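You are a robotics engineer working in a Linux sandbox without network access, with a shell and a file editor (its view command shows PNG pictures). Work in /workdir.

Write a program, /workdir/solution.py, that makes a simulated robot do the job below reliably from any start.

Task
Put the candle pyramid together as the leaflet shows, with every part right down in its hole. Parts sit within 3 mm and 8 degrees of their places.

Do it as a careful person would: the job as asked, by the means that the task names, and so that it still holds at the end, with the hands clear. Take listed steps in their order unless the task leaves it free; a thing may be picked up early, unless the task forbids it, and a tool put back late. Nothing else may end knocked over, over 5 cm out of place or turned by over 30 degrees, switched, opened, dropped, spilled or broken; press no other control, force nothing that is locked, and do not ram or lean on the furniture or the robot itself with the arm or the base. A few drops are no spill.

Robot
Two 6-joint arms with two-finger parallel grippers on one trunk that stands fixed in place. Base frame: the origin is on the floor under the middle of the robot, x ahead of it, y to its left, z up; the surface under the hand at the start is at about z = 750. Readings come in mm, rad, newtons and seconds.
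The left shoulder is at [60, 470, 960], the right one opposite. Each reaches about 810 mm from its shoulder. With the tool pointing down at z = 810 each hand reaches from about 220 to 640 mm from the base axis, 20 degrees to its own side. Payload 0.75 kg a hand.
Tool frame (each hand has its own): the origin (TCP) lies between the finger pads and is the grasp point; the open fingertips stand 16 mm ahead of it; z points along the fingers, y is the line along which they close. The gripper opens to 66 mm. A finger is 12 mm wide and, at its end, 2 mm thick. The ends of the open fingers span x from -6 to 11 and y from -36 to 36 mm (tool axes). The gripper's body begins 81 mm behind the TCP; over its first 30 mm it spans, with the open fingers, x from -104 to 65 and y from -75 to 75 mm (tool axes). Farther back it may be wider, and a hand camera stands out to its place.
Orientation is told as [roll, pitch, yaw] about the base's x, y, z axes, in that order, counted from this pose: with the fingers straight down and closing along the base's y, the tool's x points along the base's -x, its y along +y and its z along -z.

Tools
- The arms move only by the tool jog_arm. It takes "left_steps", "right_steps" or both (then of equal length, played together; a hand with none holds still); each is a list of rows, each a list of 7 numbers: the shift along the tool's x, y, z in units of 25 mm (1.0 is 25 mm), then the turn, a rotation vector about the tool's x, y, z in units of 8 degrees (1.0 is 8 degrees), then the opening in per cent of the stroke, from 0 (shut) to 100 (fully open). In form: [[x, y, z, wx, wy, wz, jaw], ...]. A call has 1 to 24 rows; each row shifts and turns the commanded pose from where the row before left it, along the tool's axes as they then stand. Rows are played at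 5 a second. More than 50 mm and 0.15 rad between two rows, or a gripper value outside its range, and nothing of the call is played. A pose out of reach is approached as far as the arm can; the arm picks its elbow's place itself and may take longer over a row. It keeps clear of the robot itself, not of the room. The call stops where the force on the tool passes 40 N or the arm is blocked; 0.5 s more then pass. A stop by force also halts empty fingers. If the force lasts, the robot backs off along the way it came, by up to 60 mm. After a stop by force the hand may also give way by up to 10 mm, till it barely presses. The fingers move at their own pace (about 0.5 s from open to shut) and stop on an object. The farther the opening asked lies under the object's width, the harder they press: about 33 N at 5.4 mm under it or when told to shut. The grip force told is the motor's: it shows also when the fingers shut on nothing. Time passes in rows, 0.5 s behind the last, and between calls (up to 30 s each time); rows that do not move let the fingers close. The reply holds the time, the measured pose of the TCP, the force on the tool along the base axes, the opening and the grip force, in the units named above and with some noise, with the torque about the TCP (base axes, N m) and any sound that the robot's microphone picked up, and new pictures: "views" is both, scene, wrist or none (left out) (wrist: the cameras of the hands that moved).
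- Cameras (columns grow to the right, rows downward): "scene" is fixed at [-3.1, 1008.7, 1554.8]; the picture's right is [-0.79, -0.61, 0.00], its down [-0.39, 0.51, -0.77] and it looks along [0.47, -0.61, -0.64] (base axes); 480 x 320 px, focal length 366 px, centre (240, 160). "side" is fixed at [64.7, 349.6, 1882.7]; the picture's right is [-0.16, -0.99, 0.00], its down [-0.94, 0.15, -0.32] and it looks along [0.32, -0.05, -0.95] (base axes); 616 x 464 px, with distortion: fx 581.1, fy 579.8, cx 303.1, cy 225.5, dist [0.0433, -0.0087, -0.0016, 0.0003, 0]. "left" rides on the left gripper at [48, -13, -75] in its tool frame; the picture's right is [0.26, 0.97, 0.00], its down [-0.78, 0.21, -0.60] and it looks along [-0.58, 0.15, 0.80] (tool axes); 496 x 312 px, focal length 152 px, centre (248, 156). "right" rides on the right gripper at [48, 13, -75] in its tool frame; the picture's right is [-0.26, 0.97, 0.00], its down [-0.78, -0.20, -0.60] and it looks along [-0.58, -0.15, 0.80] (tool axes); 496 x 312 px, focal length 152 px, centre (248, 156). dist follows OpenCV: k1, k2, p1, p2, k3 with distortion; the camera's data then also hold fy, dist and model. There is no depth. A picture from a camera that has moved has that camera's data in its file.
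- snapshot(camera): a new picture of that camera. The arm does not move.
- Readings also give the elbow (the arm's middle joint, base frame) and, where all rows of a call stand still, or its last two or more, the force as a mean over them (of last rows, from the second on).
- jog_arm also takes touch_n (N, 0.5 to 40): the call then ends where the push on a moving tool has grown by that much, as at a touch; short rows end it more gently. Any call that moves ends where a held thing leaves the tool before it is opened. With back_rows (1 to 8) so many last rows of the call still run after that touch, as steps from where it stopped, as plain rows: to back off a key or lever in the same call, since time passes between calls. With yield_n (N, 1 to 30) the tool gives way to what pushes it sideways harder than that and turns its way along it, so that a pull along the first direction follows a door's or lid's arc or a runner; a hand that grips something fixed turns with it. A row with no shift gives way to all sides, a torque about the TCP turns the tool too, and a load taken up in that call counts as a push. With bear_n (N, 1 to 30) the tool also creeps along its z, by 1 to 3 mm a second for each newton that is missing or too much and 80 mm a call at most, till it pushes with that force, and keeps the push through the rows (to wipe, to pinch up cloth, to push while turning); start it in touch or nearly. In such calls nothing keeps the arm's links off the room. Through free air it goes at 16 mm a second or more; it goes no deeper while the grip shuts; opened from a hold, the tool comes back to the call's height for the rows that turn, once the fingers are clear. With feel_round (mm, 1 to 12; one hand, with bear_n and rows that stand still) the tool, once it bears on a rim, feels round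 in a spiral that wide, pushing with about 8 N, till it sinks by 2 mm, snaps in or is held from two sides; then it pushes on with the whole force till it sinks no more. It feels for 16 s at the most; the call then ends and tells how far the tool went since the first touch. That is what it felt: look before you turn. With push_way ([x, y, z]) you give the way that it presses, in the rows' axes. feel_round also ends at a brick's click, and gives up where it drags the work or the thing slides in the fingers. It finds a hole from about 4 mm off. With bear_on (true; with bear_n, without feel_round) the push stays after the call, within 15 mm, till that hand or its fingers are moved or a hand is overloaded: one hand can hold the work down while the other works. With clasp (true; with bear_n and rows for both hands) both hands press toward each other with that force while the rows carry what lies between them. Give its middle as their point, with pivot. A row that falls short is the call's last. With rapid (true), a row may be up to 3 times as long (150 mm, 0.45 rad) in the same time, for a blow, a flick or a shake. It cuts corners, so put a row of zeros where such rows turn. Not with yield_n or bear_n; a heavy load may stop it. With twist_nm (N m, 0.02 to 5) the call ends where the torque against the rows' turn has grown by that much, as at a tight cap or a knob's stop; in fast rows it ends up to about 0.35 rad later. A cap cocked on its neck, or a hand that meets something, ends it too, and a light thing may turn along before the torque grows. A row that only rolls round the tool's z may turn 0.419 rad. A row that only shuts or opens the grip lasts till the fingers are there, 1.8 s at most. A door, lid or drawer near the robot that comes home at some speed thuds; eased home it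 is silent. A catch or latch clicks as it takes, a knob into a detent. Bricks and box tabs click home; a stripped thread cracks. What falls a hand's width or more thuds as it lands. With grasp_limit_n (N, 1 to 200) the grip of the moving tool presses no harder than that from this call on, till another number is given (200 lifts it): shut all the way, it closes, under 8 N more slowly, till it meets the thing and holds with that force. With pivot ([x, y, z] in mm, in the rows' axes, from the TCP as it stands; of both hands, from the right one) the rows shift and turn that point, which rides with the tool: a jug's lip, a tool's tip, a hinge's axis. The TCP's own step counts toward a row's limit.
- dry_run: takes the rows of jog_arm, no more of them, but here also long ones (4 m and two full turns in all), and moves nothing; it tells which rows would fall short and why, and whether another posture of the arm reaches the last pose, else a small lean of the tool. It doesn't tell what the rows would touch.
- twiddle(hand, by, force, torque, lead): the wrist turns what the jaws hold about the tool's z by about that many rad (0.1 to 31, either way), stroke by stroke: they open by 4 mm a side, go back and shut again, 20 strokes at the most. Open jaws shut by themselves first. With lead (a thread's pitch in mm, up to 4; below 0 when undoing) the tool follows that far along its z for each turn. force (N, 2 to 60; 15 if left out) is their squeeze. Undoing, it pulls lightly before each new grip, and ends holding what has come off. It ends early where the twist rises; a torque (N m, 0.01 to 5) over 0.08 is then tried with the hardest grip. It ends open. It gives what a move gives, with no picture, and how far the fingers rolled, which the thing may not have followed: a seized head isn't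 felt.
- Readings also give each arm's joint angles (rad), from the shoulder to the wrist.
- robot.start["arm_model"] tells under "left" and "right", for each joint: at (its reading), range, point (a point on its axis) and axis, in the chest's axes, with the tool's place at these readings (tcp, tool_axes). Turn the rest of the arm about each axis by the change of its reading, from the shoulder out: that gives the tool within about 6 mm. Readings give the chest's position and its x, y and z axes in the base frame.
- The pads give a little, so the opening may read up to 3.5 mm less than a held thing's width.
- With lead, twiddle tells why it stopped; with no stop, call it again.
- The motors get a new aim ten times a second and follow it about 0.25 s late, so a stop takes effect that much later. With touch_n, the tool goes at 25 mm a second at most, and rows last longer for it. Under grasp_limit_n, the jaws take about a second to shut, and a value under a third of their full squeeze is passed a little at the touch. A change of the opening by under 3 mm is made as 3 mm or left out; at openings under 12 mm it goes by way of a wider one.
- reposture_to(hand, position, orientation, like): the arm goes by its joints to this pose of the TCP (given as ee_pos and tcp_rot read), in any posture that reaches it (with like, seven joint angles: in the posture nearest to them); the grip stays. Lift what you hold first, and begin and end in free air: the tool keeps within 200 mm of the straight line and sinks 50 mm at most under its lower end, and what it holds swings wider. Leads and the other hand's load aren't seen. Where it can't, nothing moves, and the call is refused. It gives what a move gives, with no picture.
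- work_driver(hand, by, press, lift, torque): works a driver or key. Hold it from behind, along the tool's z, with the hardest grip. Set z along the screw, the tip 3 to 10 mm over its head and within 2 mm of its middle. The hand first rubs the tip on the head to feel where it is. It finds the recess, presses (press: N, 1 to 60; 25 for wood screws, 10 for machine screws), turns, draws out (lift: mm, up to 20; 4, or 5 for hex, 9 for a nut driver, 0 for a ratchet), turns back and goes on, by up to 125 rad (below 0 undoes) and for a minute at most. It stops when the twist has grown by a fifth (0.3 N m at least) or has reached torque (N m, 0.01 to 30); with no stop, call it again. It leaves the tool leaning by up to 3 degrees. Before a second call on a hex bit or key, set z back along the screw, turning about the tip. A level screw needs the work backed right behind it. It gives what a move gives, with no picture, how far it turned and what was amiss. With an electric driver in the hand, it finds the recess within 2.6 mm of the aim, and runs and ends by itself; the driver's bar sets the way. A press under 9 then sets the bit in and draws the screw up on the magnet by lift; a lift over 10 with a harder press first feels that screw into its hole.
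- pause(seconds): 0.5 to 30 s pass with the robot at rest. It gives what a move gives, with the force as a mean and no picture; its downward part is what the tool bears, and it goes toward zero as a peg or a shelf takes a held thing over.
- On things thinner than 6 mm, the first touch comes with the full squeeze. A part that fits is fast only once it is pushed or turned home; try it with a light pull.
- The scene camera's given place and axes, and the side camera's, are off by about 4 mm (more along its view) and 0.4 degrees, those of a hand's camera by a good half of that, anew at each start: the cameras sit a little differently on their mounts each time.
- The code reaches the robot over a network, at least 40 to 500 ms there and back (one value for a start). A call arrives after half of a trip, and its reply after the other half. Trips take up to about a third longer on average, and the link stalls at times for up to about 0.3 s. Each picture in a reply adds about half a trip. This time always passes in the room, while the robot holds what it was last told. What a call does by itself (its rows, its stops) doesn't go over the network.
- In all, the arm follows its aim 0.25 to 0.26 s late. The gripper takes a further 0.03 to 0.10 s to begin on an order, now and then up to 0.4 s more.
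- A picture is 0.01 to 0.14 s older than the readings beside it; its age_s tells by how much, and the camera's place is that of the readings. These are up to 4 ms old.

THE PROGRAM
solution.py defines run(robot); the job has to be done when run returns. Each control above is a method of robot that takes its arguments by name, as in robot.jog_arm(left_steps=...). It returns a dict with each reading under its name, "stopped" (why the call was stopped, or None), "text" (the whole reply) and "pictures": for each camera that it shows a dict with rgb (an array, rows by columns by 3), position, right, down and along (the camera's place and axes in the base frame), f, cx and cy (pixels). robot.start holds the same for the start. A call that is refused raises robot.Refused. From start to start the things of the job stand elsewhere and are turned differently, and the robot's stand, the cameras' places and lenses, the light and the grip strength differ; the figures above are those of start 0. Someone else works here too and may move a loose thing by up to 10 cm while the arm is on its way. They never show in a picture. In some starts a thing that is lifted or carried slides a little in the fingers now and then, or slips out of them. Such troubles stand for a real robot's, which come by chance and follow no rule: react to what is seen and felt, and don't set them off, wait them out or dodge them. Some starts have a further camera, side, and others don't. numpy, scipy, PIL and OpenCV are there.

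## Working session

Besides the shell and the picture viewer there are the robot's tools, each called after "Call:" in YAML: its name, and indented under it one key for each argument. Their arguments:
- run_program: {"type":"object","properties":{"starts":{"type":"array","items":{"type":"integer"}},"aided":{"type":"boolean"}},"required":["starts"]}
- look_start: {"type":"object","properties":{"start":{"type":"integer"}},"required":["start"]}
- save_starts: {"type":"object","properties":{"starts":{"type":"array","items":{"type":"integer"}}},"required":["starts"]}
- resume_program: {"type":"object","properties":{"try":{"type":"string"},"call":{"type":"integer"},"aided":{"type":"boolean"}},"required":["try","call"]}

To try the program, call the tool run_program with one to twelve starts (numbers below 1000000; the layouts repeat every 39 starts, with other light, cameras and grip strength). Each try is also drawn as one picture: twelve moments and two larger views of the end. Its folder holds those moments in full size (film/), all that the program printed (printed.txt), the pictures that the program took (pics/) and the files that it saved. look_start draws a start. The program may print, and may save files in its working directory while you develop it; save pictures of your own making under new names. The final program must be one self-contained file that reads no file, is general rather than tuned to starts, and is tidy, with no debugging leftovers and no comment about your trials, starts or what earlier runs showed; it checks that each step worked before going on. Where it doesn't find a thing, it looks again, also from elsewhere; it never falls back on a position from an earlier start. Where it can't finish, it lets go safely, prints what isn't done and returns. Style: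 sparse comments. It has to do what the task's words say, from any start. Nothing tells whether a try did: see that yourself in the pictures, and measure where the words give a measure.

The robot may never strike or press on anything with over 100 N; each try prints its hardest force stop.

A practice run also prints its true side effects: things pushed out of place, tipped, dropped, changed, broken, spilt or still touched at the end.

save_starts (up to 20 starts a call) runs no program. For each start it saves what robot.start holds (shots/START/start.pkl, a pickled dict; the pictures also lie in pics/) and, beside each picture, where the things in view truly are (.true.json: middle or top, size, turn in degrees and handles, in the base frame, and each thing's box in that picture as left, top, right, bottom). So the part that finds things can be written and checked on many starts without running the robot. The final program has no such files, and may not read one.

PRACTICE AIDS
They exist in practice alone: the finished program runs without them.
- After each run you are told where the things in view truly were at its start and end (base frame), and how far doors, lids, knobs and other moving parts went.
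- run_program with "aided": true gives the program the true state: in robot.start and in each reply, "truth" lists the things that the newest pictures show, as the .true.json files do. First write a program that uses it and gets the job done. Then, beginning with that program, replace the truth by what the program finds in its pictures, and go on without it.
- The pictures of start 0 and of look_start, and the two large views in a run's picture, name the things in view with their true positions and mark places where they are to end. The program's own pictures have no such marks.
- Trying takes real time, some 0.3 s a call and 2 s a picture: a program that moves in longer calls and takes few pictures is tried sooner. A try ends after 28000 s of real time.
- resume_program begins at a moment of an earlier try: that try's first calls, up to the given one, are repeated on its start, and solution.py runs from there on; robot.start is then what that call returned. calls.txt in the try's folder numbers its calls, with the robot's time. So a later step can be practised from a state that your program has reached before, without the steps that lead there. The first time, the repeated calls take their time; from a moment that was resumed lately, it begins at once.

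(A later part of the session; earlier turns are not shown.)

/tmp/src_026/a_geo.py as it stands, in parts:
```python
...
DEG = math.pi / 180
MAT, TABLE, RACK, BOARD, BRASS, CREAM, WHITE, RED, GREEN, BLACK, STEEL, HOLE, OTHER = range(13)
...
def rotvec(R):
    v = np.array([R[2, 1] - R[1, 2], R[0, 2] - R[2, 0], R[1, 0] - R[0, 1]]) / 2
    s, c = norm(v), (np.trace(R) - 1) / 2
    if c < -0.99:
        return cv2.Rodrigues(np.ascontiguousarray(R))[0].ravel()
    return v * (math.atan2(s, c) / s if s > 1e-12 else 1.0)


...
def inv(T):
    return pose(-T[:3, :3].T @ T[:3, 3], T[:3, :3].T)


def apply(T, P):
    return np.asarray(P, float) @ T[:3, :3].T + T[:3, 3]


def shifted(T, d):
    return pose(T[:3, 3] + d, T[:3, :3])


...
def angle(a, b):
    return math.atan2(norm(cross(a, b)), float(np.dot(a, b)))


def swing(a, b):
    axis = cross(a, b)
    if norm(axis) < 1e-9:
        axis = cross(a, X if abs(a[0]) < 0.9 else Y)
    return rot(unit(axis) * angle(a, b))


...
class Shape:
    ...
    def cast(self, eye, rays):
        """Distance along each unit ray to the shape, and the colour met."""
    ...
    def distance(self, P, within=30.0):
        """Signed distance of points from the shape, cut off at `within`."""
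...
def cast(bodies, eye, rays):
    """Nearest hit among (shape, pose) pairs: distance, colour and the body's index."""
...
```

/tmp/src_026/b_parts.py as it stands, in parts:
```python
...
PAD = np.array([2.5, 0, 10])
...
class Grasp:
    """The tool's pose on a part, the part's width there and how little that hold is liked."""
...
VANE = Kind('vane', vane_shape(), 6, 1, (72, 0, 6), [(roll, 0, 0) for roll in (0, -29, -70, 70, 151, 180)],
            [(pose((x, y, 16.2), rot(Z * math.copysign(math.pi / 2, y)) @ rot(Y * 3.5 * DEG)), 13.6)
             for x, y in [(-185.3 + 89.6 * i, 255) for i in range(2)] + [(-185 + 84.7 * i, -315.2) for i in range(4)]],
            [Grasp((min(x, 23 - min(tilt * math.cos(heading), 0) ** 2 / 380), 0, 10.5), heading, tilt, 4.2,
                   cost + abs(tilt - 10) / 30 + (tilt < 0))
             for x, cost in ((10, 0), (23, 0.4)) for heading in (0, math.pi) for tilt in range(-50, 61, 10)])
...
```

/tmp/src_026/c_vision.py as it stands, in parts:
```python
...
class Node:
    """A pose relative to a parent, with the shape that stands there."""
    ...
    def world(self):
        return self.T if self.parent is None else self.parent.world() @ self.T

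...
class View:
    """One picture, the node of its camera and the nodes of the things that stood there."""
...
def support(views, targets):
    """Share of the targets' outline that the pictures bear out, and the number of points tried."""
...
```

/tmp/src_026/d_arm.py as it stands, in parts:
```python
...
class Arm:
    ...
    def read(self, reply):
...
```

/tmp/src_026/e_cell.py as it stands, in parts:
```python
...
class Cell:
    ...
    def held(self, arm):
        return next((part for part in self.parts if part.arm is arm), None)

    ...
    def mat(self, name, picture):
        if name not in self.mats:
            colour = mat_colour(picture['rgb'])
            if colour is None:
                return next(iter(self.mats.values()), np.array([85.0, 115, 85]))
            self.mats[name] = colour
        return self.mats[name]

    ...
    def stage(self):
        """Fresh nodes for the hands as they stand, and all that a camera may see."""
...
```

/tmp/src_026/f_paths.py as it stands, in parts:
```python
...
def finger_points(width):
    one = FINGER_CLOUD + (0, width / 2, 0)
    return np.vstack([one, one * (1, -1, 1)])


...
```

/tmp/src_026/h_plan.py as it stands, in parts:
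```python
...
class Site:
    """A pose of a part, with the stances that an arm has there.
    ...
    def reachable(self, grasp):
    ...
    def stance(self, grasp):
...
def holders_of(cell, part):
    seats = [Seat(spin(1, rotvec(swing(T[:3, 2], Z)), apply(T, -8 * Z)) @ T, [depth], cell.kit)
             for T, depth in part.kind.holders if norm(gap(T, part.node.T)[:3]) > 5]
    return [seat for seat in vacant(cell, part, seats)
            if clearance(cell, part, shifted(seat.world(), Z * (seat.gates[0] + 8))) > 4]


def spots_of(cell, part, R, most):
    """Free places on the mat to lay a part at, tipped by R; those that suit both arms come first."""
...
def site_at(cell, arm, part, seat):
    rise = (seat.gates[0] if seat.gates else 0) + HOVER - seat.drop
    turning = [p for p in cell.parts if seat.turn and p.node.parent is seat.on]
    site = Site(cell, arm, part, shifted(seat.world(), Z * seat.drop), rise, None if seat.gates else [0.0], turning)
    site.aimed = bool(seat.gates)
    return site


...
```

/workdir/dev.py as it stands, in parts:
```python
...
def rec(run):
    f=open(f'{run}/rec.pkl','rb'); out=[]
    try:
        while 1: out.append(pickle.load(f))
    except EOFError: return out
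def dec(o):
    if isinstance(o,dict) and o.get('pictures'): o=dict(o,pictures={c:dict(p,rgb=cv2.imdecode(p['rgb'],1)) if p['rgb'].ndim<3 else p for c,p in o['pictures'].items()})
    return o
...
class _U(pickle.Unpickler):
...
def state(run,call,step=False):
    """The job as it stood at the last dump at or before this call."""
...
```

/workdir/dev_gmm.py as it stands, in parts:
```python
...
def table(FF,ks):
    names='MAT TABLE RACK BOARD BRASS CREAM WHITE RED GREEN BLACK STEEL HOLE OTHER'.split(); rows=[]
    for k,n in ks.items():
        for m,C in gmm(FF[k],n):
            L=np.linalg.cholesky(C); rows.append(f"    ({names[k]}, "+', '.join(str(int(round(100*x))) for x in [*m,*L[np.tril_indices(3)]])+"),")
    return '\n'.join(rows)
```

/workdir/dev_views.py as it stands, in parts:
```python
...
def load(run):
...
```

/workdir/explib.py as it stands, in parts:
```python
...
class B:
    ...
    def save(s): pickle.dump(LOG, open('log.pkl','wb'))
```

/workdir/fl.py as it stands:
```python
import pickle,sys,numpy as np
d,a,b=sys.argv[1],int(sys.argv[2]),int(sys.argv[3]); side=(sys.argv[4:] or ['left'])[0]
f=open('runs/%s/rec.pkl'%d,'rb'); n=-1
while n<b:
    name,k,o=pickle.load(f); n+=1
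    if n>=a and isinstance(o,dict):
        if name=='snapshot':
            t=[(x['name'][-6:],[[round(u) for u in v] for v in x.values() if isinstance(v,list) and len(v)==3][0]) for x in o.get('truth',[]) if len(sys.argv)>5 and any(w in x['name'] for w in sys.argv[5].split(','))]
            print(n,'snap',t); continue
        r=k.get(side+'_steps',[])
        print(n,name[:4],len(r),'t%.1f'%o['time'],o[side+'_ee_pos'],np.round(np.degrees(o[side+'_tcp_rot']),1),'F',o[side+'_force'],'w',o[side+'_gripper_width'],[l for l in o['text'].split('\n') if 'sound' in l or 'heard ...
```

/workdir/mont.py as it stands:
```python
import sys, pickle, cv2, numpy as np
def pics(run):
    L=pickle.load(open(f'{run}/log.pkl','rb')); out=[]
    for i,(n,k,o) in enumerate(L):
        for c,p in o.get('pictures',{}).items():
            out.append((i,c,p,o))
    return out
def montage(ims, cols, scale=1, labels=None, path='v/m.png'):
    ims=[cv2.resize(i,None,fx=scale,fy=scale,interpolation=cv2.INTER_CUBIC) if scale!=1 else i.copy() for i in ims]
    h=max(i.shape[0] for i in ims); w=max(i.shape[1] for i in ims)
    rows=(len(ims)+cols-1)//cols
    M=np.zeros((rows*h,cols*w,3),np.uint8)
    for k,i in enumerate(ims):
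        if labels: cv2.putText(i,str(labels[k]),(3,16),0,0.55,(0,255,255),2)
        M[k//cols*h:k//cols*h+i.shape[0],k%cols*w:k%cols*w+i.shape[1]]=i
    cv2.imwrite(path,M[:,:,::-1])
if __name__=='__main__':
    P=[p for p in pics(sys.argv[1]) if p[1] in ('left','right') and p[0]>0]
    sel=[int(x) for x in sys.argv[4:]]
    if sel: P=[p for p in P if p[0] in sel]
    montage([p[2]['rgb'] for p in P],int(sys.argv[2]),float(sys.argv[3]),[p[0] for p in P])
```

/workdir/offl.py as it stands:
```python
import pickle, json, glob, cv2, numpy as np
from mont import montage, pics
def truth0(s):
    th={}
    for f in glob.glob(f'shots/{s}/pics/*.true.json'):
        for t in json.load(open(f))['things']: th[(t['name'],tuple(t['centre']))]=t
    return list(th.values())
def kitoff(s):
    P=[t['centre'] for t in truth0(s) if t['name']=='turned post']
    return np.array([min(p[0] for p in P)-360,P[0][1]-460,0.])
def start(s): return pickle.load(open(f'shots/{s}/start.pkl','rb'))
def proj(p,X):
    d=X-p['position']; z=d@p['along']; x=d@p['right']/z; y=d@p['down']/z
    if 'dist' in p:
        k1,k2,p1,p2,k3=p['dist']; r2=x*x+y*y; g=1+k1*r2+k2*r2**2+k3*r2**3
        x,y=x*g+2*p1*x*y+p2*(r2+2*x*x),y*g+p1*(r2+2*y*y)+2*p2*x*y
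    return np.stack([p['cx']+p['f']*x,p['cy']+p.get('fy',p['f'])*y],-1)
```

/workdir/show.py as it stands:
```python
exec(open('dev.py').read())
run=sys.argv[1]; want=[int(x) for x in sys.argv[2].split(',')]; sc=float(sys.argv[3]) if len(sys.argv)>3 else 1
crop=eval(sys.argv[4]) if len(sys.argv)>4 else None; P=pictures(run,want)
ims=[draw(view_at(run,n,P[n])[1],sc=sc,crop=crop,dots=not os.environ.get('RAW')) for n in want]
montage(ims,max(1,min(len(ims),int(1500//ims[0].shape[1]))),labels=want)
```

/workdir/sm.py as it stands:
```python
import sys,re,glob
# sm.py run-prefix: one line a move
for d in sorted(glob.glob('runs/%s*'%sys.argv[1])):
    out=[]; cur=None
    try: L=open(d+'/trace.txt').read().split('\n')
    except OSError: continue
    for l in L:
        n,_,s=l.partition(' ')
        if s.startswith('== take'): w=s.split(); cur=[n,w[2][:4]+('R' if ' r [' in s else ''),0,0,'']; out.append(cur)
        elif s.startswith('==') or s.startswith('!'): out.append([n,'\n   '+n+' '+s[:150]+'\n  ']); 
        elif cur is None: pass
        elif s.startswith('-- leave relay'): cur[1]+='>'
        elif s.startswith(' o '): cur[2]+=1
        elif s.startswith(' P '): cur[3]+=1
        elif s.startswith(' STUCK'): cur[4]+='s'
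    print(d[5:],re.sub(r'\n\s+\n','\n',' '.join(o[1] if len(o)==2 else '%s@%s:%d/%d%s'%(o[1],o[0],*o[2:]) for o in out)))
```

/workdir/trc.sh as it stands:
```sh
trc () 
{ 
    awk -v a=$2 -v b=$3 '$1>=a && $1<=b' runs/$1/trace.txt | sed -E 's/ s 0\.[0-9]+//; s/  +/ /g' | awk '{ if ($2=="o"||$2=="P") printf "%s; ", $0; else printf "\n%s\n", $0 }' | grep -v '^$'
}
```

```bash
cd /workdir && cat > t65.py <<'E'
exec(open('dev.py').read())
out=pickle.load(open('/tmp/vp.pkl','rb'))
for c in out:
    if c['run']==sys.argv[1] and str(c['n']) in sys.argv[2].split(','):
        print(c['n'])
        for e in c['ev']:
            if 'tip' in e and e['k']=='P': print('  ',e['n'],e['k'],e['tip'],e['rot'],'pad',e['pad'],'S',e['S'][:3,3],round(angle(e['S'][:3,2],Z)/DEG,1),(e.get('true') or {}).get('tilt'))
            elif e['k'] in ('sunk','STUCK'): print('  ',e)
E
python t65.py 026_start60 1025,1702; python fl.py 026_start60 860 2210 left hub,cross | grep snap | grep shaft | awk '{k=$5 $6 $7 $10 $11 $12; if (k!=p) print; p=k}' | head -20
```

```text
1025
   1063 P [-0.56 -0.54  0.41] [-0.26 -0.64  0.24] pad [22.3  -0.04 10.52] S [501.81 187.78 945.28] 0.4 None
   1081 P [-0.78 -0.25 -0.  ] [-0.06  1.   -0.19] pad [22.28 -0.06 10.51] S [501.34 187.31 945.55] 0.2 None
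   1096 P [ 0.01 -1.06 -0.04] [-0.35  0.14 -0.13] pad [22.28 -0.09 10.57] S [502.19 188.35 945.47] 0.5 None
   1119 P [-2.11 -1.15 -0.26] [-0.36  0.57 -0.41] pad [22.28 -0.11 10.61] S [501.74 187.39 945.59] 0.1 None
   1161 P [-1.46  0.67 -0.11] [-0.19  0.73 -0.51] pad [22.26 -0.13 10.6 ] S [501.49 187.66 945.62] 0.3 None
   1174 P [-0.2  -2.54  0.13] [-0.83  0.48 -0.18] pad [22.27 -0.13 10.47] S [502.11 187.57 945.61] 0.2 None
   1202 P [ 0.33 -1.21  0.53] [-0.41  0.96 -0.35] pad [22.27 -0.09 10.26] S [502.01 188.21 945.6 ] 0.4 None
   1245 P [-2.53 -0.84  0.18] [-0.12  0.75 -0.52] pad [22.33 -0.1  10.17] S [502.65 187.75 945.63] 0.2 None
   1261 P [-0.31  0.24  0.14] [ 0.05  1.21 -0.32] pad [22.4  -0.15 10.31] S [501.98 187.98 945.69] 0.3 None
   1293 P [-1.51 -2.63 -0.18] [-0.07  0.58 -0.13] pad [22.47 -0.2  10.48] S [501.88 187.95 945.65] 0.2 None
   1307 P [ 0.48 -3.13 -0.2 ] [-0.58  0.26 -0.63] pad [22.54 -0.26 10.62] S [502.23 188.5  945.6 ] 0.4 None
   1330 P [-2.56  0.78  0.16] [-0.28  0.28  0.12] pad [22.61 -0.32 10.61] S [503.14 188.32 945.61] 0.5 None
1702
   1730 P [-0.71 -0.17 -0.2 ] [-0.22 -0.47 -0.22] pad [23.14  0.12 10.88] S [481.54 190.6  944.74] 1.1 None
   1751 P [-0.92 -0.66 -0.13] [-0.38 -0.43 -0.21] pad [23.08  0.13 10.85] S [481.54 190.63 944.63] 1.2 None
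   1762 P [-1.65 -0.28 -0.04] [-0.21 -0.1  -0.05] pad [23.04  0.16 10.84] S [481.73 190.27 944.62] 1.1 None
   1768 P [-0.12  0.08 -0.  ] [-0.25 -0.39 -0.31] pad [23.04  0.15 10.81] S [481.21 190.7  944.51] 1.3 None
   1778 P [-0.11 -1.    0.11] [-0.4  -0.03 -0.27] pad [23.02  0.15 10.77] S [481.28 190.23 944.55] 1.1 None
   1785 P [-0.62  1.23  0.13] [0.21 0.48 0.16] pad [23.    0.15 10.76] S [481.65 189.82 944.6 ] 1.0 None
   1791 P [-2.36 -0.56 -0.01] [0.61 0.14 0.31] pad [22.96  0.16 10.8 ] S [481.47 190.1  944.48] 1.1 None
   1801 P [1.01 0.1  0.2 ] [ 0.11  0.   -0.06] pad [22.95  0.16 10.75] S [481.08 190.33 944.42] 1.2 None
   1808 P [ 0.06 -0.97  0.29] [ 0.18 -0.05 -0.25] pad [22.94  0.18 10.72] S [481.55 189.72 944.48] 1.0 None
   1817 P [0.18 1.46 0.19] [0.22 0.23 0.  ] pad [22.9   0.19 10.76] S [481.48 189.68 944.46] 1.0 None
   1856 P [ 0.7   2.85 -3.57] [ 0.64 -0.21  0.17] pad [22.87  0.21 10.74] S [482.92 189.23 944.51] 1.0 None
   {'k': 'STUCK', 'n': 1859, 'z': 2.2}
   1860 P [  0.89   2.92 -13.34] [-0.84  1.32  2.12] pad [22.9   0.2  10.68] S [486.66 187.91 944.8 ] 1.7 None
862 snap [(' frame', [491, 175, 897]), (' shaft', [491, 174, 887])]
898 snap [(' frame', [491, 175, 897]), (' shaft', [491, 175, 887])]
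925 snap [(' frame', [491, 175, 897]), (' shaft', [491, 174, 887])]
930 snap [(' frame', [491, 175, 897]), (' shaft', [491, 175, 887])]
944 snap [(' frame', [491, 175, 897]), (' shaft', [490, 174, 887])]
966 snap [(' frame', [490, 175, 897]), (' shaft', [490, 174, 887])]
970 snap [(' frame', [490, 175, 897]), (' shaft', [490, 175, 887])]
974 snap [(' frame', [490, 175, 897]), (' shaft', [490, 174, 887])]
981 snap [(' frame', [491, 175, 897]), (' shaft', [490, 174, 887])]
1063 snap [(' frame', [491, 175, 897]), (' shaft', [491, 175, 887])]
1070 snap [(' frame', [491, 175, 897]), (' shaft', [490, 175, 887])]
1096 snap [(' frame', [491, 176, 897]), (' shaft', [491, 175, 887])]
1107 snap [(' frame', [491, 175, 897]), (' shaft', [490, 175, 887])]
1161 snap [(' frame', [490, 175, 897]), (' shaft', [490, 175, 887])]
1172 snap [(' frame', [491, 175, 897]), (' shaft', [490, 175, 887])]
1202 snap [(' frame', [490, 175, 897]), (' shaft', [490, 175, 887])]
1213 snap [(' frame', [491, 175, 897]), (' shaft', [491, 175, 887])]
1261 snap [(' frame', [491, 175, 897]), (' shaft', [490, 175, 887])]
1272 snap [(' frame', [491, 175, 897]), (' shaft', [491, 175, 887])]
1293 snap [(' frame', [491, 175, 897]), (' shaft', [490, 175, 887])]
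```

```bash
cd /workdir && python show.py 026_start60 "1728,1730,1856,1860" 2.4 "(100,0,400,230)"
```

```text
(no output)
```

View /workdir/v/m.png

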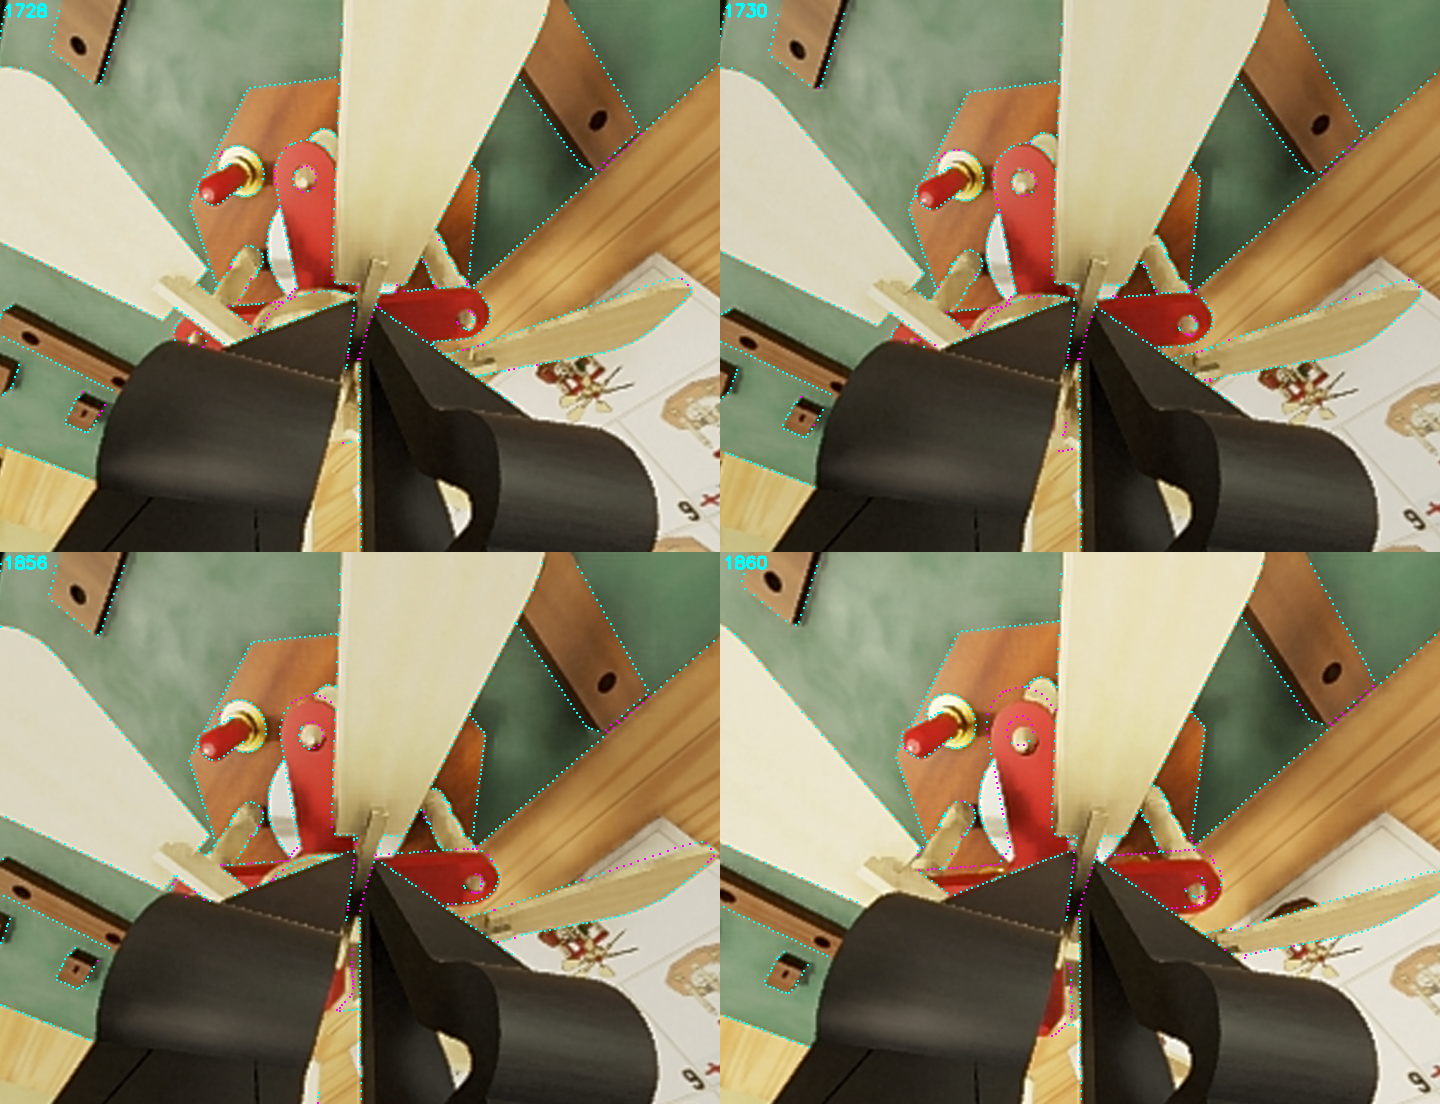

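```bash
cd /workdir && cat > t66.py <<'E'
exec(open('dev.py').read())
j=state('026_start48',1144); c=j.cell; arm=c.left; part=c.held(arm)
print('pad on part',apply(inv(part.node.T),PAD), rotvec(part.node.T[:3,:3])/DEG, arm.width)
grasp = Grasp((0, 0, 0), 0, 0, arm.width + 1.5, 0); grasp.T = inv(part.node.T)
for seat in holders_of(c,part):
    s=site_at(c,arm,part,seat); print('holder',seat.T[:3,3],s.reachable(grasp),s.stance(grasp))
for R in (part.kind.lying, part.kind.rests[0], swing(part.node.T[:3, :3].T @ -Z, Z)):
    sp=spots_of(c,part,R,60); n=0;m=0
    for seat in sp:
        s=Site(c,arm,part,shifted(seat.world(),4*Z)); n+=bool(s.reachable(grasp)); m+=s.stance(grasp) is not None
    print(len(sp),n,m)
P=finger_points(arm.width+9); print(VANE.shape.distance(apply(grasp.T,P)).min())
E
python t66.py; python sm.py 026_start42; python sm.py 026_start51
```

```text
pad on part [ 31.37   1.32 -11.86] [   2.22 -175.2     1.85] 2.8
holder [-185.3   254.51   16.21] [(np.float64(0.5206460073286913), np.float64(0.0))] None
holder [-95.7  254.51  16.21] [(np.float64(0.22026394166551821), np.float64(0.0))] None
60 52 0
60 58 0
60 58 0
-1.219365360869447
026_start42 
   29 == survey 19 seated 0
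   snow@29:2/1 fir@66:4/1 snow@120:0/0 
   136 ! TROUBLE the grip on the snowman is wrong in take>seize
   snow@138:9/4s post@224:3/2s post@263:4/1 post@318:3/2 post@357:2/1 cros@395:0/0 
   404 ! unsure look 0.87
   413 ! unsure look 0.81
   415 ! stopped stopped in row 5 (left hand): the held thing left the tool; the commanded pose is now the measured one
   415 ! TROUBLE the cross frame is not where it was in take>slide>follow>play
   417 ! forget cross frame
   419 ! unsure look 0.27
   440 == survey 19 seated 7
   cros@440:2/1 cand@480:3/2 cand@524:0/0 
   531 ! replan
   cand@531:0/0 
   534 ! TROUBLE the candle is not where it was in take>seize>reach>review>track_loose
   536 ! forget candle
   572 == survey 19 seated 9
   cand@572:0/0 
   581 ! replan
   cand@581:0/0 
   587 ! replan
   cand@587:0/0 
   604 ! TROUBLE the grip on the candle is wrong in take>seize
   cand@606:0/0 
   612 ! replan
   cand@612:0/0 
   618 ! replan
   cand@618:3/2s cand@678:2/1 cand@717:2/1 
   761 == drag [-57.4,36.7,0] from [524,236]
   780 == dragged [475.6,277.6] 1.83
   hub>@780:1/0 hub@828:3/2 vane@886:3/2s vane@928:2/1 vane@962:4/5ss 
   1028 ! TROUBLE the vane is not where it was in observe>track_held
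   1033 ! let_go
   1041 ! forget vane
   1079 == survey 19 seated 15
   vane@1079:20/10 vane@1253:2/1 vane>@1296:3/1 
   1320 ! TROUBLE out of the reach of the left arm in run>enter>aim>solved
   1324 ! put_away
   vane@1342:4/0 
   1384 ! TROUBLE out of the reach of the left arm in run>enter>aim>slide>solved
   1387 ! let_go
   1396 ! forget vane
  
026_start51 
   29 == survey 19 seated 0
   hub>@29:2/1 snow@74:2/1 fir@105:2/1 snow@140:2/1 post@177:2/1 post@214:3/1 post@259:5/1 post@317:2/1 cros@357:3/1 cand@398:2/1 cand@440:2/2s cand@482:3/1 cand@529:2/1 hub@562:3/2 vane@618:6/6ss 
   697 ! unsure look 0
   697 ! NOT SEATED vane [1.2,-0.9,4.7] t 6 s 0.66
   697 ! TROUBLE the vane is not right down in step>advance>carry_out
   vane@699:0/0 
   720 ! TROUBLE the vane is not where it was in take>track_held
   724 ! let_go
   732 ! forget vane
   756 == survey 19 seated 13
   vane@756:3/1 vane@795:2/1 vane@826:2/1 vaneR>@857:2/1 vane@893:2/1 
   934 == drag [-54,-41.1,0] from [524,293.4]
   957 == dragged [462.2,253.1] 1.32
   vaneR>@957:1/0 vane@988:2/1 
   1033 ! TROUBLE there is no way to bring a vane to its place in step>advance
   1057 ! forget vane
   1070 ! forget vane
   1072 == survey 19 seated 18
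   1072 ! TROUBLE there is no way to bring a vane to its place in step>advance
   1111 == survey 19 seated 18
   1111 ! TROUBLE there is no way to bring a vane to its place in step>advance
   1135 ! forget vane
   1148 ! forget vane
   1150 == survey 19 seated 18
   1150 ! TROUBLE there is no way to bring a vane to its place in step>advance
   1174 ! forget vane
   1190 == survey 18 seated 18
   1190 ! TROUBLE a vane is missing in step
  
```

```bash
cd /workdir && . ./trc.sh; trc 026_start42 120 226 | cut -c1-420; python fl.py 026_start42 120 156 left snowman | cut -c1-130 | tail -32 | grep -v repo; trc 026_start60 179 230 | cut -c1-200;  python fl.py 026_start60 186 204 left snowman | cut -c1-130 | grep -v repo
```

```text
120 seated fir [1.1,0,0] t 1.1
120 == take snowman l [-74,132,0] tilt 0 g [0,58] 20 tool 20 c 0.4 t 184 wall 270 31 base [-0.6,0.2]
136 ! TROUBLE the grip on the snowman is wrong in take>seize
138 == take snowman l [-74,132,0] tilt 0 g [0,58] 20 tool 20 c 0.4 t 208 wall 304 35 base [0.1,-0.3]
158 taken w 13.3 [1,0.1,-0.5,-0.8,3.5,0.3]
158 -- leave final [6,33,26] tool 20 c 0
165 o [-1.3,1,22.4] t 0.3; 167 o [-0.1,0.4,11.9] t 0.9; 169 P [1.6,0.3,11.6] t 0.8; 174 o [-2,1.8,12.3] t 2.6; 179 o [0.8,0.1,11.5] t 1.6; 188 o [0.1,0.3,11.7] t 1.6; 190 P [2.3,-0.3,11.9] t 1.5; 201 o [2.2,-0.9,9.4] t 4.6 off [1,-0.3]; 205 o [-0.8,0.7,10.6] t 1 off [1,-0.3]; 211 o [1,0.3,11.6] t 1.3 off [1,-0.3]; 216 o [0.3,0.4,11.6] t 1.2 off [1,-0.3]; 218 P [-1.7,0.4,2.1] t 0.2 off [1,-0.3]; 
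220 STUCK [0.8,0.3,0.8]
221 P [-0.1,0,1.8] t 0.8 off [0.5,-0.2]; 
224 seated snowman [-0.1,0,0] t 0.4
224 == take post l [-86,170,5] tilt 1 g [0,118] 20 tool 20 c 0 t 318 wall 499 41 base [-0.5,0]
125 jog_ 7 t195.1 [451.7, 355.2, 870.7] [  0.1 -22.9  60.4] F [1.5, -0.8, -0.3] w 35.5 [] 
126 snap [('nowman', [452, 372, 793])]
127 jog_ 7 t197.6 [454.4, 363.8, 844.4] [  0.4 -22.6  60. ] F [1.8, 0.3, -0.2] w 35.5 [] 
128 snap [('nowman', [452, 372, 793])]
129 jog_ 5 t199.7 [454.1, 367.2, 831.9] [  0.6 -22.4  59.9] F [-1.4, 0.7, 0.6] w 35.5 [] 
130 jog_ 3 t201.0 [455.9, 366.0, 832.1] [  0.1 -22.4  59.8] F [0.2, 0.5, -0.8] w 35.5 [] 
131 snap [('nowman', [452, 372, 793])]
132 jog_ 3 t202.7 [455.8, 366.5, 832.3] [  0.1 -22.5  60.1] F [0.1, -0.9, 0.1] w 35.5 [] 
133 snap [('nowman', [452, 372, 793])]
134 jog_ 3 t204.5 [455.9, 366.8, 832.3] [  0.1 -22.5  60. ] F [0.2, 0.4, 0.3] w 20.2 [] 
135 jog_ 3 t206.0 [456.0, 366.8, 832.4] [  0.1 -22.6  60. ] F [0.0, -0.8, -0.2] w 34.2 [] 
136 jog_ 9 t208.5 [449.7, 355.1, 870.2] [ -0.1 -22.7  60.2] F [-0.5, 0.1, -0.3] w 34.2 [] 
137 snap [('nowman', [452, 372, 793])]
138 snap [('nowman', [452, 372, 793])]
140 jog_ 7 t215.2 [453.7, 356.8, 870.0] [ -1.4 -22.6  81.4] F [-0.2, 0.9, -0.5] w 34.2 [] 
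141 snap [('nowman', [452, 372, 793])]
143 jog_ 4 t218.0 [455.6, 354.6, 869.5] [ -1.3 -22.2  80.8] F [1.8, -0.8, -0.5] w 34.2 [] 
144 snap [('nowman', [452, 372, 793])]
145 jog_ 7 t220.5 [455.0, 364.7, 843.1] [ -1.1 -22.4  80.9] F [-0.3, 0.0, -0.1] w 34.2 [] 
146 jog_ 3 t221.8 [456.5, 363.8, 844.5] [ -1.6 -22.2  81. ] F [0.6, -0.8, -0.6] w 34.2 [] 
147 snap [('nowman', [452, 372, 793])]
148 jog_ 5 t223.9 [454.8, 367.8, 831.2] [ -1.2 -22.4  80.7] F [-0.7, 0.1, -0.4] w 34.2 [] 
149 jog_ 3 t225.2 [456.8, 367.7, 831.5] [ -1.6 -22.6  80.5] F [0.8, -1.0, -0.8] w 34.2 [] 
150 jog_ 3 t226.5 [456.7, 367.7, 831.5] [ -1.6 -22.6  80.5] F [0.7, 0.7, 0.3] w 34.2 [] 
151 jog_ 3 t227.8 [455.0, 368.9, 831.9] [ -1.  -22.8  80.4] F [-0.7, 0.9, -0.1] w 34.2 [] 
152 jog_ 3 t229.1 [456.4, 367.7, 831.9] [ -1.4 -22.5  80.3] F [1.2, -1.4, -1.0] w 34.2 [] 
153 jog_ 3 t230.3 [456.9, 367.4, 831.8] [ -1.6 -22.4  80.3] F [0.8, -0.8, 0.1] w 34.2 [] 
154 jog_ 3 t231.6 [455.5, 368.5, 832.0] [ -1.1 -22.7  80.2] F [-1.1, -0.5, -1.1] w 34.2 [] 
155 snap [('nowman', [452, 372, 793])]
156 jog_ 3 t233.5 [456.0, 368.4, 833.1] [ -1.2 -22.7  80.2] F [-0.7, 0.0, 0.0] w 13.3 [] 
179 seated fir [0.8,-0.4,0] t 0.3
179 == take snowman l [-38,-161,1] tilt 0 g [0,58] 40 tool 40 c 0.6 t 242 wall 335 28 base [-0.6,0.4]
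197 ! TROUBLE the grip on the snowman is wrong in take>seize
199 == take snowman l [-38,-160,0] tilt 0 g [0,58] 40 tool 40 c 1.6 t 267 wall 367 32 base [-0.4,0.4]
202 ! TROUBLE the snowman is not where it was in take>seize>reach>review>track_loose
204 ! forget snowman
226 == survey 19 seated 2
226 == take snowman l [-50,-149,16] tilt 96 g [-3,60] 60 tool 36 c 2.9 t 308 wall 417 43 base [-0.6,0.2]
186 jog_ 7 t253.4 [528.6, -11.5, 834.6] [  1.7 -39.1 -29.7] F [2.3, -0.5, -0.6] w 35.4 [] 
187 jog_ 3 t254.6 [528.7, -11.9, 835.1] [  1.5 -39.2 -29.5] F [1.5, -1.5, -0.7] w 35.4 [] 
188 snap [('nowman', [537, -20, 793])]
189 jog_ 5 t256.6 [534.5, -18.3, 824.3] [  1.2 -39.3 -29.6] F [1.2, -1.9, -1.2] w 35.4 [] 
190 jog_ 3 t258.0 [535.0, -17.1, 824.5] [  1.8 -39.2 -29.9] F [-1.1, 1.2, -0.6] w 35.4 [] 
191 jog_ 3 t259.2 [536.1, -18.2, 826.7] [  1.7 -39.7 -29.7] F [2.5, -2.1, -0.7] w 35.4 [] 
192 jog_ 3 t260.5 [535.7, -18.1, 826.2] [  1.5 -39.6 -29.6] F [2.5, -2.3, 0.3] w 35.4 [] 
193 jog_ 3 t261.8 [535.5, -17.6, 825.9] [  1.5 -39.5 -29.6] F [1.9, -2.1, -0.6] w 35.4 [] 
194 snap [('nowman', [537, -20, 793])]
195 jog_ 3 t263.5 [535.5, -17.1, 825.6] [  1.8 -39.4 -29.7] F [0.2, -0.2, 0.5] w 20.2 [] 
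196 jog_ 3 t265.0 [535.6, -17.9, 826.4] [  1.4 -39.6 -29.5] F [2.0, -1.4, 0.3] w 34.2 [] 
197 jog_ 9 t267.4 [513.7, -5.4, 858.8] [  1.3 -39.9 -29.6] F [-0.2, -1.1, -1.0] w 34.2 [] 
198 snap [('nowman', [504, 13, 775])]
199 snap [('nowman', [504, 13, 775])]
201 jog_ 8 t275.1 [509.6, -13.8, 858.3] [  1.  -39.8  -9.4] F [-0.1, 1.3, 0.1] w 34.2 [] 
202 snap [('nowman', [504, 13, 775])]
203 snap [('nowman', [504, 13, 775])]
204 snap [('nowman', [504, 13, 775])]
```

```bash
cd /workdir && . ./trc.sh; trc 026_start42 395 680 | grep -v '^[0-9]* [oP] ' | cut -c1-150; python fl.py 026_start42 524 640 left candle | grep snap | cut -c1-150 | awk '{k=$0; sub(/^[0-9]+/,"",k); if (k!=p) print; p=k}'; trc 026_start42 1296 1400 | cut -c1-300
```

```text
395 seated post [-0.1,0.1,0] t 0.3
395 == take cross frame l [108,293,1] tilt 1 g [27,10] 20 tool 19 c 0.2 t 545 wall 830 53 base [-0.3,0]
404 ! unsure look 0.87
413 ! unsure look 0.81
415 ! stopped stopped in row 5 (left hand): the held thing left the tool; the commanded pose is now the measured one
415 ! TROUBLE the cross frame is not where it was in take>slide>follow>play
417 ! forget cross frame
419 ! unsure look 0.27
440 == survey 19 seated 7
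440 == take cross frame l [109,291,1] tilt 1 g [27,10] 0 tool 1 c 0.6 t 609 wall 911 62 base [-0.2,0.2]
455 taken w 22.3 [-0.3,-0.2,-0.7,0.1,0,-0.3]
455 -- leave final [0,0,129] tool 0 c 0
477 sunk [0,-0.8,0.9]
480 seated cross frame [0.5,-0.3,0] t 0.4
480 == take candle l [-165,-245,0] tilt 1 g [0,65] 5 tool 5 c 0 t 670 wall 1036 78 base [-0.4,0.2]
495 taken w 12.4 [0.6,0.1,-0.4,0.1,-0.6,0]
495 -- leave final [83,0,22] tool 5 c 2.2
521 sunk [-0.9,0.3,0.6]
524 seated candle [-0.2,-0.2,0] t 0.9
524 == take candle l [-82,-251,-2] tilt 11 g [0,65] 20 tool 27 c 0 t 745 wall 1166 90 base [-1,0.1]
531 ! replan
531 == take candle l [-3,-245,0] tilt 3 g [0,59] 40 tool 38 c 0 t 766 wall 1212 99 base [-0.9,0]
534 ! TROUBLE the candle is not where it was in take>seize>reach>review>track_loose
536 ! forget candle
572 == survey 19 seated 9
572 == take candle l [-85,-247,12] tilt 10 g [0,65] 20 tool 27 c 0 t 838 wall 1363 121 base [-0.1,0.2]
581 ! replan
581 == take candle l [-84,-246,10] tilt 12 g [0,59] 30 tool 33 c 0.1 t 870 wall 1408 130 base [0,0.3]
587 ! replan
587 == take candle l [-83,-249,10] tilt 15 g [0,65] 20 tool 33 c 0.1 t 886 wall 1454 144 base [0,0.3]
604 ! TROUBLE the grip on the candle is wrong in take>seize
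606 == take candle l [-81,-251,9] tilt 17 g [0,65] 20 tool 29 c 0.2 t 922 wall 1510 160 base [0,0.3]
612 ! replan
612 == take candle l [-83,-253,7] tilt 12 g [0,65] 20 tool 32 c 0.1 t 944 wall 1544 173 base [0,0.3]
618 ! replan
618 == take candle l [-84,-244,5] tilt 11 g [0,59] 30 tool 31 c 0.1 t 966 wall 1578 180 base [0,0.2]
648 taken w 12.6 [0.4,-0.2,-0.6,-0.6,-3.2,0.4]
648 -- leave final [0,-83,22] tool 30 c 1
674 STUCK [0,0.1,4.7]
678 seated candle [0.2,-0.1,0] t 0.1
678 == take candle l [-4,-244,0] tilt 7 g [0,59] 40 tool 35 c 0.5 t 1050 wall 1678 185 base [-0.4,0.8]
524 snap [('candle', [608, 240, 819]), ('candle', [436, -7, 798]), ('candle', [523, -8, 798]), ('candle', [600, -5, 797])]
559 snap [('candle', [436, -7, 798]), ('candle', [523, -8, 798]), ('candle', [600, -5, 797])]
572 snap [('candle', [608, 240, 819]), ('candle', [436, -7, 798]), ('candle', [523, -8, 798]), ('candle', [600, -5, 797])]
605 snap [('candle', [608, 240, 819]), ('candle', [437, -8, 798]), ('candle', [523, -8, 798]), ('candle', [600, -5, 797])]
1296 seated vane [0.4,-0.4,0.9] t 2.9
1296 == take vane l [-15,-316,16] tilt 3 g [23,10] 40 tool 37 c 3.9 t 2105 wall 3356 429 base [-1.6,0.2]
1313 taken w 2.9 [0.2,0,0.1,0.4,0.7,-0.1]
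1313 -- leave final [16,14,182] tool 40 c 0.5
1320 o [37.4,8.7,30.6] t 1.1; 
1320 ! TROUBLE out of the reach of the left arm in run>enter>aim>solved
1324 ! put_away
1324 -- leave relay [-185,255,16] tool 39 c 2.3
1331 o [0.7,-0.8,30.3] t 0.2; 1334 o [0.8,-0.1,18.6] t 1.4; 1336 P [-0.1,0.3,10.8] t 1.1; 
1339 sunk [0.3,0.8,-0.8]
1342 seated vane [-0.1,0,0.8] t 3.5
1342 == take vane l [-185,255,17] tilt 3 g [23,10] 10 tool 7 c 1.5 t 2180 wall 3461 438 base [-1.6,0.2]
1355 taken w 2.9 [0.5,-0.1,-0.1,0.4,0,-0.2]
1355 -- leave final [19,-7,182] tool 10 c 0.2
1362 o [-1,-2.4,31.6] t 1.7; 1372 o [33.7,7.6,17.5] t 1.1; 1380 o [17.6,-19.4,19.9] t 2.5; 1384 o [-14.5,-22.6,20.3] t 3.9; 
1384 ! TROUBLE out of the reach of the left arm in run>enter>aim>slide>solved
1387 ! let_go
1396 ! forget vane
```

```bash
cd /workdir && python show.py 026_start42 "581,587,1320,1362,1372,1380" 1.5 "(0,0,496,260)"
```

```text
(no output)
```

View /workdir/v/m.png

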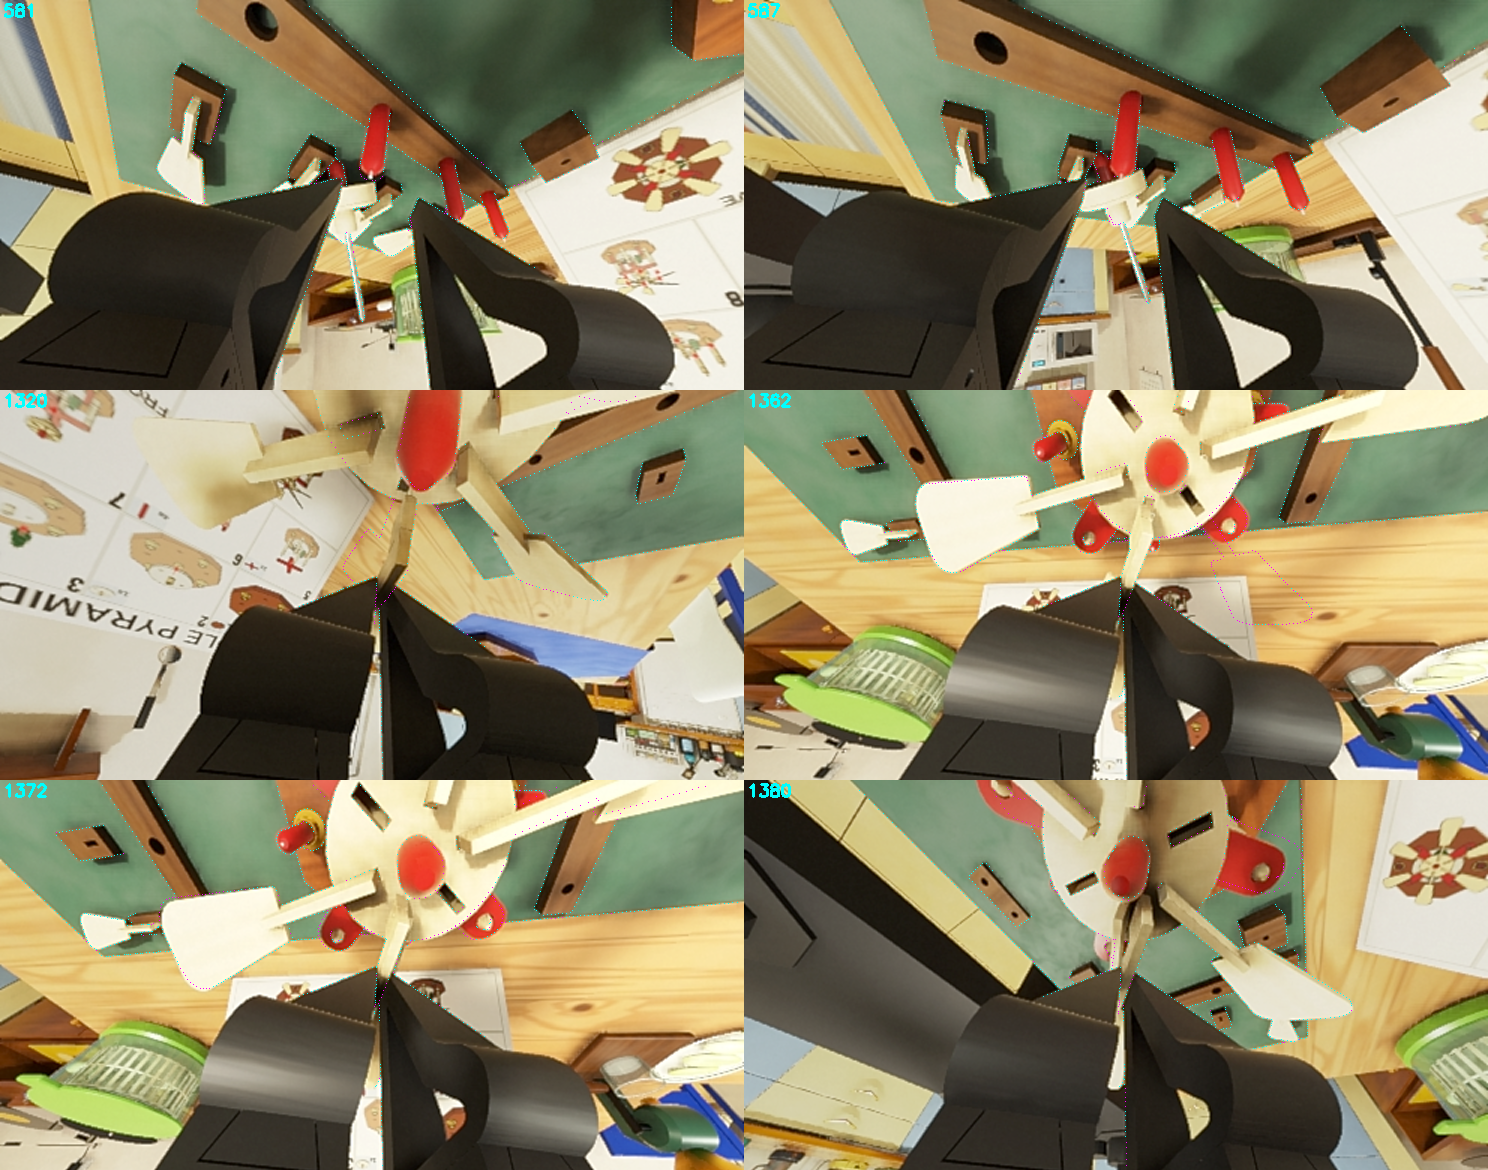

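```bash
cd /workdir && cat dev_gmm.py | head -50; sed -n 1,25p src/a_geo.py; cat > t67.py <<'E'
exec(open('dev.py').read())
import io
names='MAT TABLE RACK BOARD BRASS CREAM WHITE RED GREEN BLACK STEEL HOLE OTHER'.split(); N={globals()[n]:n for n in names}
data=[]
rng=np.random.default_rng(0)
END={'026_start41':100,'026_start54':340,'026_start42':1318,'026_start48':856,'026_start51':930}
for ri,d in enumerate(sorted(glob.glob('runs/026_*'))):
    run=d[5:]; S={}
    g=open(d+'/states.pkl','rb')
    while 1:
        try: n,st,bb=pickle.load(g)
        except EOFError: break
        if not st and 30<n<END.get(run,9999): S[n]=bb
    keys=sorted(S); keys=set(keys[::max(1,len(keys)//60)])
    f=open(d+'/rec.pkl','rb')
    for n in range(max(keys)+1):
        name,k,o=pickle.load(f)
        if n in keys and name=='snapshot' and k['camera'] in('left','right'):
            c=_U(io.BytesIO(S[n])).load().cell; cam=k['camera']; p=dec(o)['pictures'][cam]
            arm=getattr(c,cam); T=arm.node.T; bodies=[b for b in c.stage() if b is not arm.body]; arm.node.T=T
            v=View(p,Node(arm.mount,arm.node),c.mat(cam,p),bodies,arm.node)
            if support([v],c.fixtures)[0]<0.6: continue
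            vv,uu=np.mgrid[0:300:2,0:496:2]; depth,col,which=(a.reshape(uu.shape) for a in v.cast(np.c_[uu.ravel(),vv.ravel()].astype(float)))
            rgb=cv2.GaussianBlur(v.rgb.astype(np.float32),(0,0),0.5); mat=c.mat(cam,p)
            log=(np.log((rgb+12)/(340-rgb))-np.log((mat+12)/(340-mat)))[0:300:2,0:496:2]@np.array([[1,-1,0],[0,-1,1],[1/3,1/3,1/3]]).T
            for cl in np.unique(col):
                if cl==OTHER: continue
                m=cv2.erode((col==cl).astype(np.uint8),np.ones((3,3)))>0
                if cl==TABLE: m&=cv2.dilate((col==MAT).astype(np.uint8),np.ones((15,15)))>0
                idx=np.argwhere(m); idx=idx[rng.permutation(len(idx))[:min(150,len(idx)//2)]]
                if len(idx): data.append(np.c_[np.full(len(idx),ri),np.full(len(idx),cl),log[idx[:,0],idx[:,1]],v.match[cl,2*idx[:,0],2*idx[:,1]],v.match[:,2*idx[:,0],2*idx[:,1]].argmax(0),depth[idx[:,0],idx[:,1]]].astype(np.float32))
D=np.vstack(data); np.save('/tmp/col.npy',D)
for cl in np.unique(D[:,1]).astype(int):
    m=D[:,1]==cl; print('%-6s'%N[cl],m.sum(),'low share by run',np.array([(D[m&(D[:,0]==r),5]<60).mean() if (m&(D[:,0]==r)).any() else -1 for r in range(12)]))
E
time python t67.py
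```

```text
def gmm(F,k,it=40):
    F=F[np.random.default_rng(0).permutation(len(F))[:20000]]
    u=np.linalg.svd(F-F.mean(0),full_matrices=False)[0][:,0]; R=np.eye(k)[np.minimum((np.argsort(np.argsort(u))*k)//len(u),k-1)]; w=np.ones(len(F))[:,None]
    for _ in range(it):
        P=[];out=[];Wn=[]
        for j in range(k):
            r=R[:,j]*(w[:,j] if w.shape[1]==k else 1); m=r@F/r.sum(); C=((F-m)*r[:,None]).T@(F-m)/R[:,j].sum()+np.diag([.025,.025,.06])**2
            d=dot((F-m)@np.linalg.inv(C),F-m); P.append(R[:,j].mean()/np.sqrt(np.linalg.det(C))*(1+d/6)**-4.5); Wn.append(9/(6+d)); out.append((m,C))
        P=np.array(P).T; R=P/(P.sum(1,keepdims=True)); w=np.array(Wn).T
    return out
def table(FF,ks):
    names='MAT TABLE RACK BOARD BRASS CREAM WHITE RED GREEN BLACK STEEL HOLE OTHER'.split(); rows=[]
    for k,n in ks.items():
        for m,C in gmm(FF[k],n):
            L=np.linalg.cholesky(C); rows.append(f"    ({names[k]}, "+', '.join(str(int(round(100*x))) for x in [*m,*L[np.tril_indices(3)]])+"),")
    return '\n'.join(rows)
import contextlib
import itertools
import math

import cv2
import numpy as np
from scipy.spatial import ConvexHull

X, Y, Z = np.eye(3)
DEG = math.pi / 180
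MAT, TABLE, RACK, BOARD, BRASS, CREAM, WHITE, RED, GREEN, BLACK, STEEL, HOLE, OTHER = range(13)


# ---------------------------------------------------------------- poses

def norm(v):
    return float(np.linalg.norm(v))


def unit(v):
    v = np.asarray(v, float)
    return v / (np.linalg.norm(v, axis=-1, keepdims=True) + 1e-12)


def dot(a, b):
MAT    111318 low share by run [0.   0.   0.   0.   0.01 0.   0.   0.   0.   0.01 0.   0.  ]
TABLE  87439 low share by run [0.4  0.   0.02 0.01 0.01 0.01 0.   0.01 0.01 0.04 0.   0.02]
RACK   105545 low share by run [0.   0.01 0.01 0.01 0.02 0.01 0.02 0.01 0.02 0.02 0.01 0.01]
BOARD  74175 low share by run [0.01 0.03 0.02 0.02 0.01 0.02 0.02 0.02 0.04 0.03 0.02 0.05]
BRASS  36469 low share by run [0.   0.02 0.02 0.01 0.01 0.02 0.03 0.02 0.02 0.04 0.02 0.04]
CREAM  105476 low share by run [0.11 0.06 0.06 0.06 0.13 0.07 0.06 0.06 0.06 0.05 0.06 0.08]
WHITE  48303 low share by run [0.03 0.02 0.03 0.03 0.02 0.06 0.02 0.02 0.03 0.03 0.02 0.05]
RED    70297 low share by run [0.   0.02 0.02 0.03 0.01 0.02 0.03 0.03 0.02 0.02 0.03 0.03]
GREEN  18693 low share by run [0.04 0.01 0.01 0.01 0.   0.01 0.   0.   0.01 0.   0.02 0.  ]
BLACK  111600 low share by run [0.   0.01 0.01 0.01 0.01 0.01 0.01 0.02 0.01 0.01 0.01 0.01]
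STEEL  2534 low share by run [-1.    0.24  0.06  0.11  0.67  0.24  0.11  0.31  0.14  0.42  0.1   0.23]
real	1m3.297s
user	2m3.680s
sys	0m0.653s
```

```bash
cd /workdir && cat > t68.py <<'E'
exec(open('dev.py').read()); exec(open('dev_gmm.py').read())
D=np.load('/tmp/col.npy'); ims=[];labs=[]
for cl,nm in ((CREAM,'cream'),(TABLE,'table'),(WHITE,'white'),(RED,'red')):
  for ax in (2,3):
    im=np.full((330,370,3),255,np.uint8); d=D[D[:,1]==cl][::2]
    x=(d[:,4]+2)*85; y=(230-d[:,ax]*85 if cl==RED else 230-d[:,ax]*130) if ax==2 else 110-d[:,ax]*130
    for low in (0,1):
        m=(d[:,5]<60)==low; im[np.clip(y[m],0,329).astype(int),np.clip(x[m],0,369).astype(int)]=(255,0,0) if low else (0,0,160)
    ims.append(im); labs.append(nm+str(ax))
montage(ims,4,labels=labs)
print(table({k:D[D[:,1]==k][:,2:5].astype(float) for k in range(10)},{CREAM:5,TABLE:3,WHITE:3,RED:3}))
E
python t68.py
```

```text
    (CREAM, 45, 16, 136, 5, -4, 8, 1, 3, 16),
    (CREAM, 50, -8, 113, 5, -5, 10, -2, 7, 17),
    (CREAM, 58, -24, 84, 8, -5, 7, -11, 1, 20),
    (CREAM, 70, -35, 17, 8, -5, 8, -18, 2, 34),
    (CREAM, 70, -22, -85, 9, -6, 12, 10, -29, 40),
    (TABLE, 96, -42, 6, 8, -2, 9, 1, -29, 28),
    (TABLE, 84, -46, 62, 9, -1, 8, -7, -4, 18),
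    (TABLE, 70, -40, 83, 7, -5, 7, -2, 2, 17),
    (WHITE, 60, 6, -6, 14, -1, 9, -12, 24, 47),
    (WHITE, 48, 16, 87, 6, -4, 6, -12, 12, 25),
    (WHITE, 40, 33, 142, 5, -2, 6, -1, 4, 16),
    (RED, 213, 19, -6, 42, -2, 6, -28, 1, 21),
    (RED, 251, 17, -64, 21, 3, 8, 3, -11, 27),
    (RED, 199, 15, -124, 35, -2, 13, 16, -26, 31),
```

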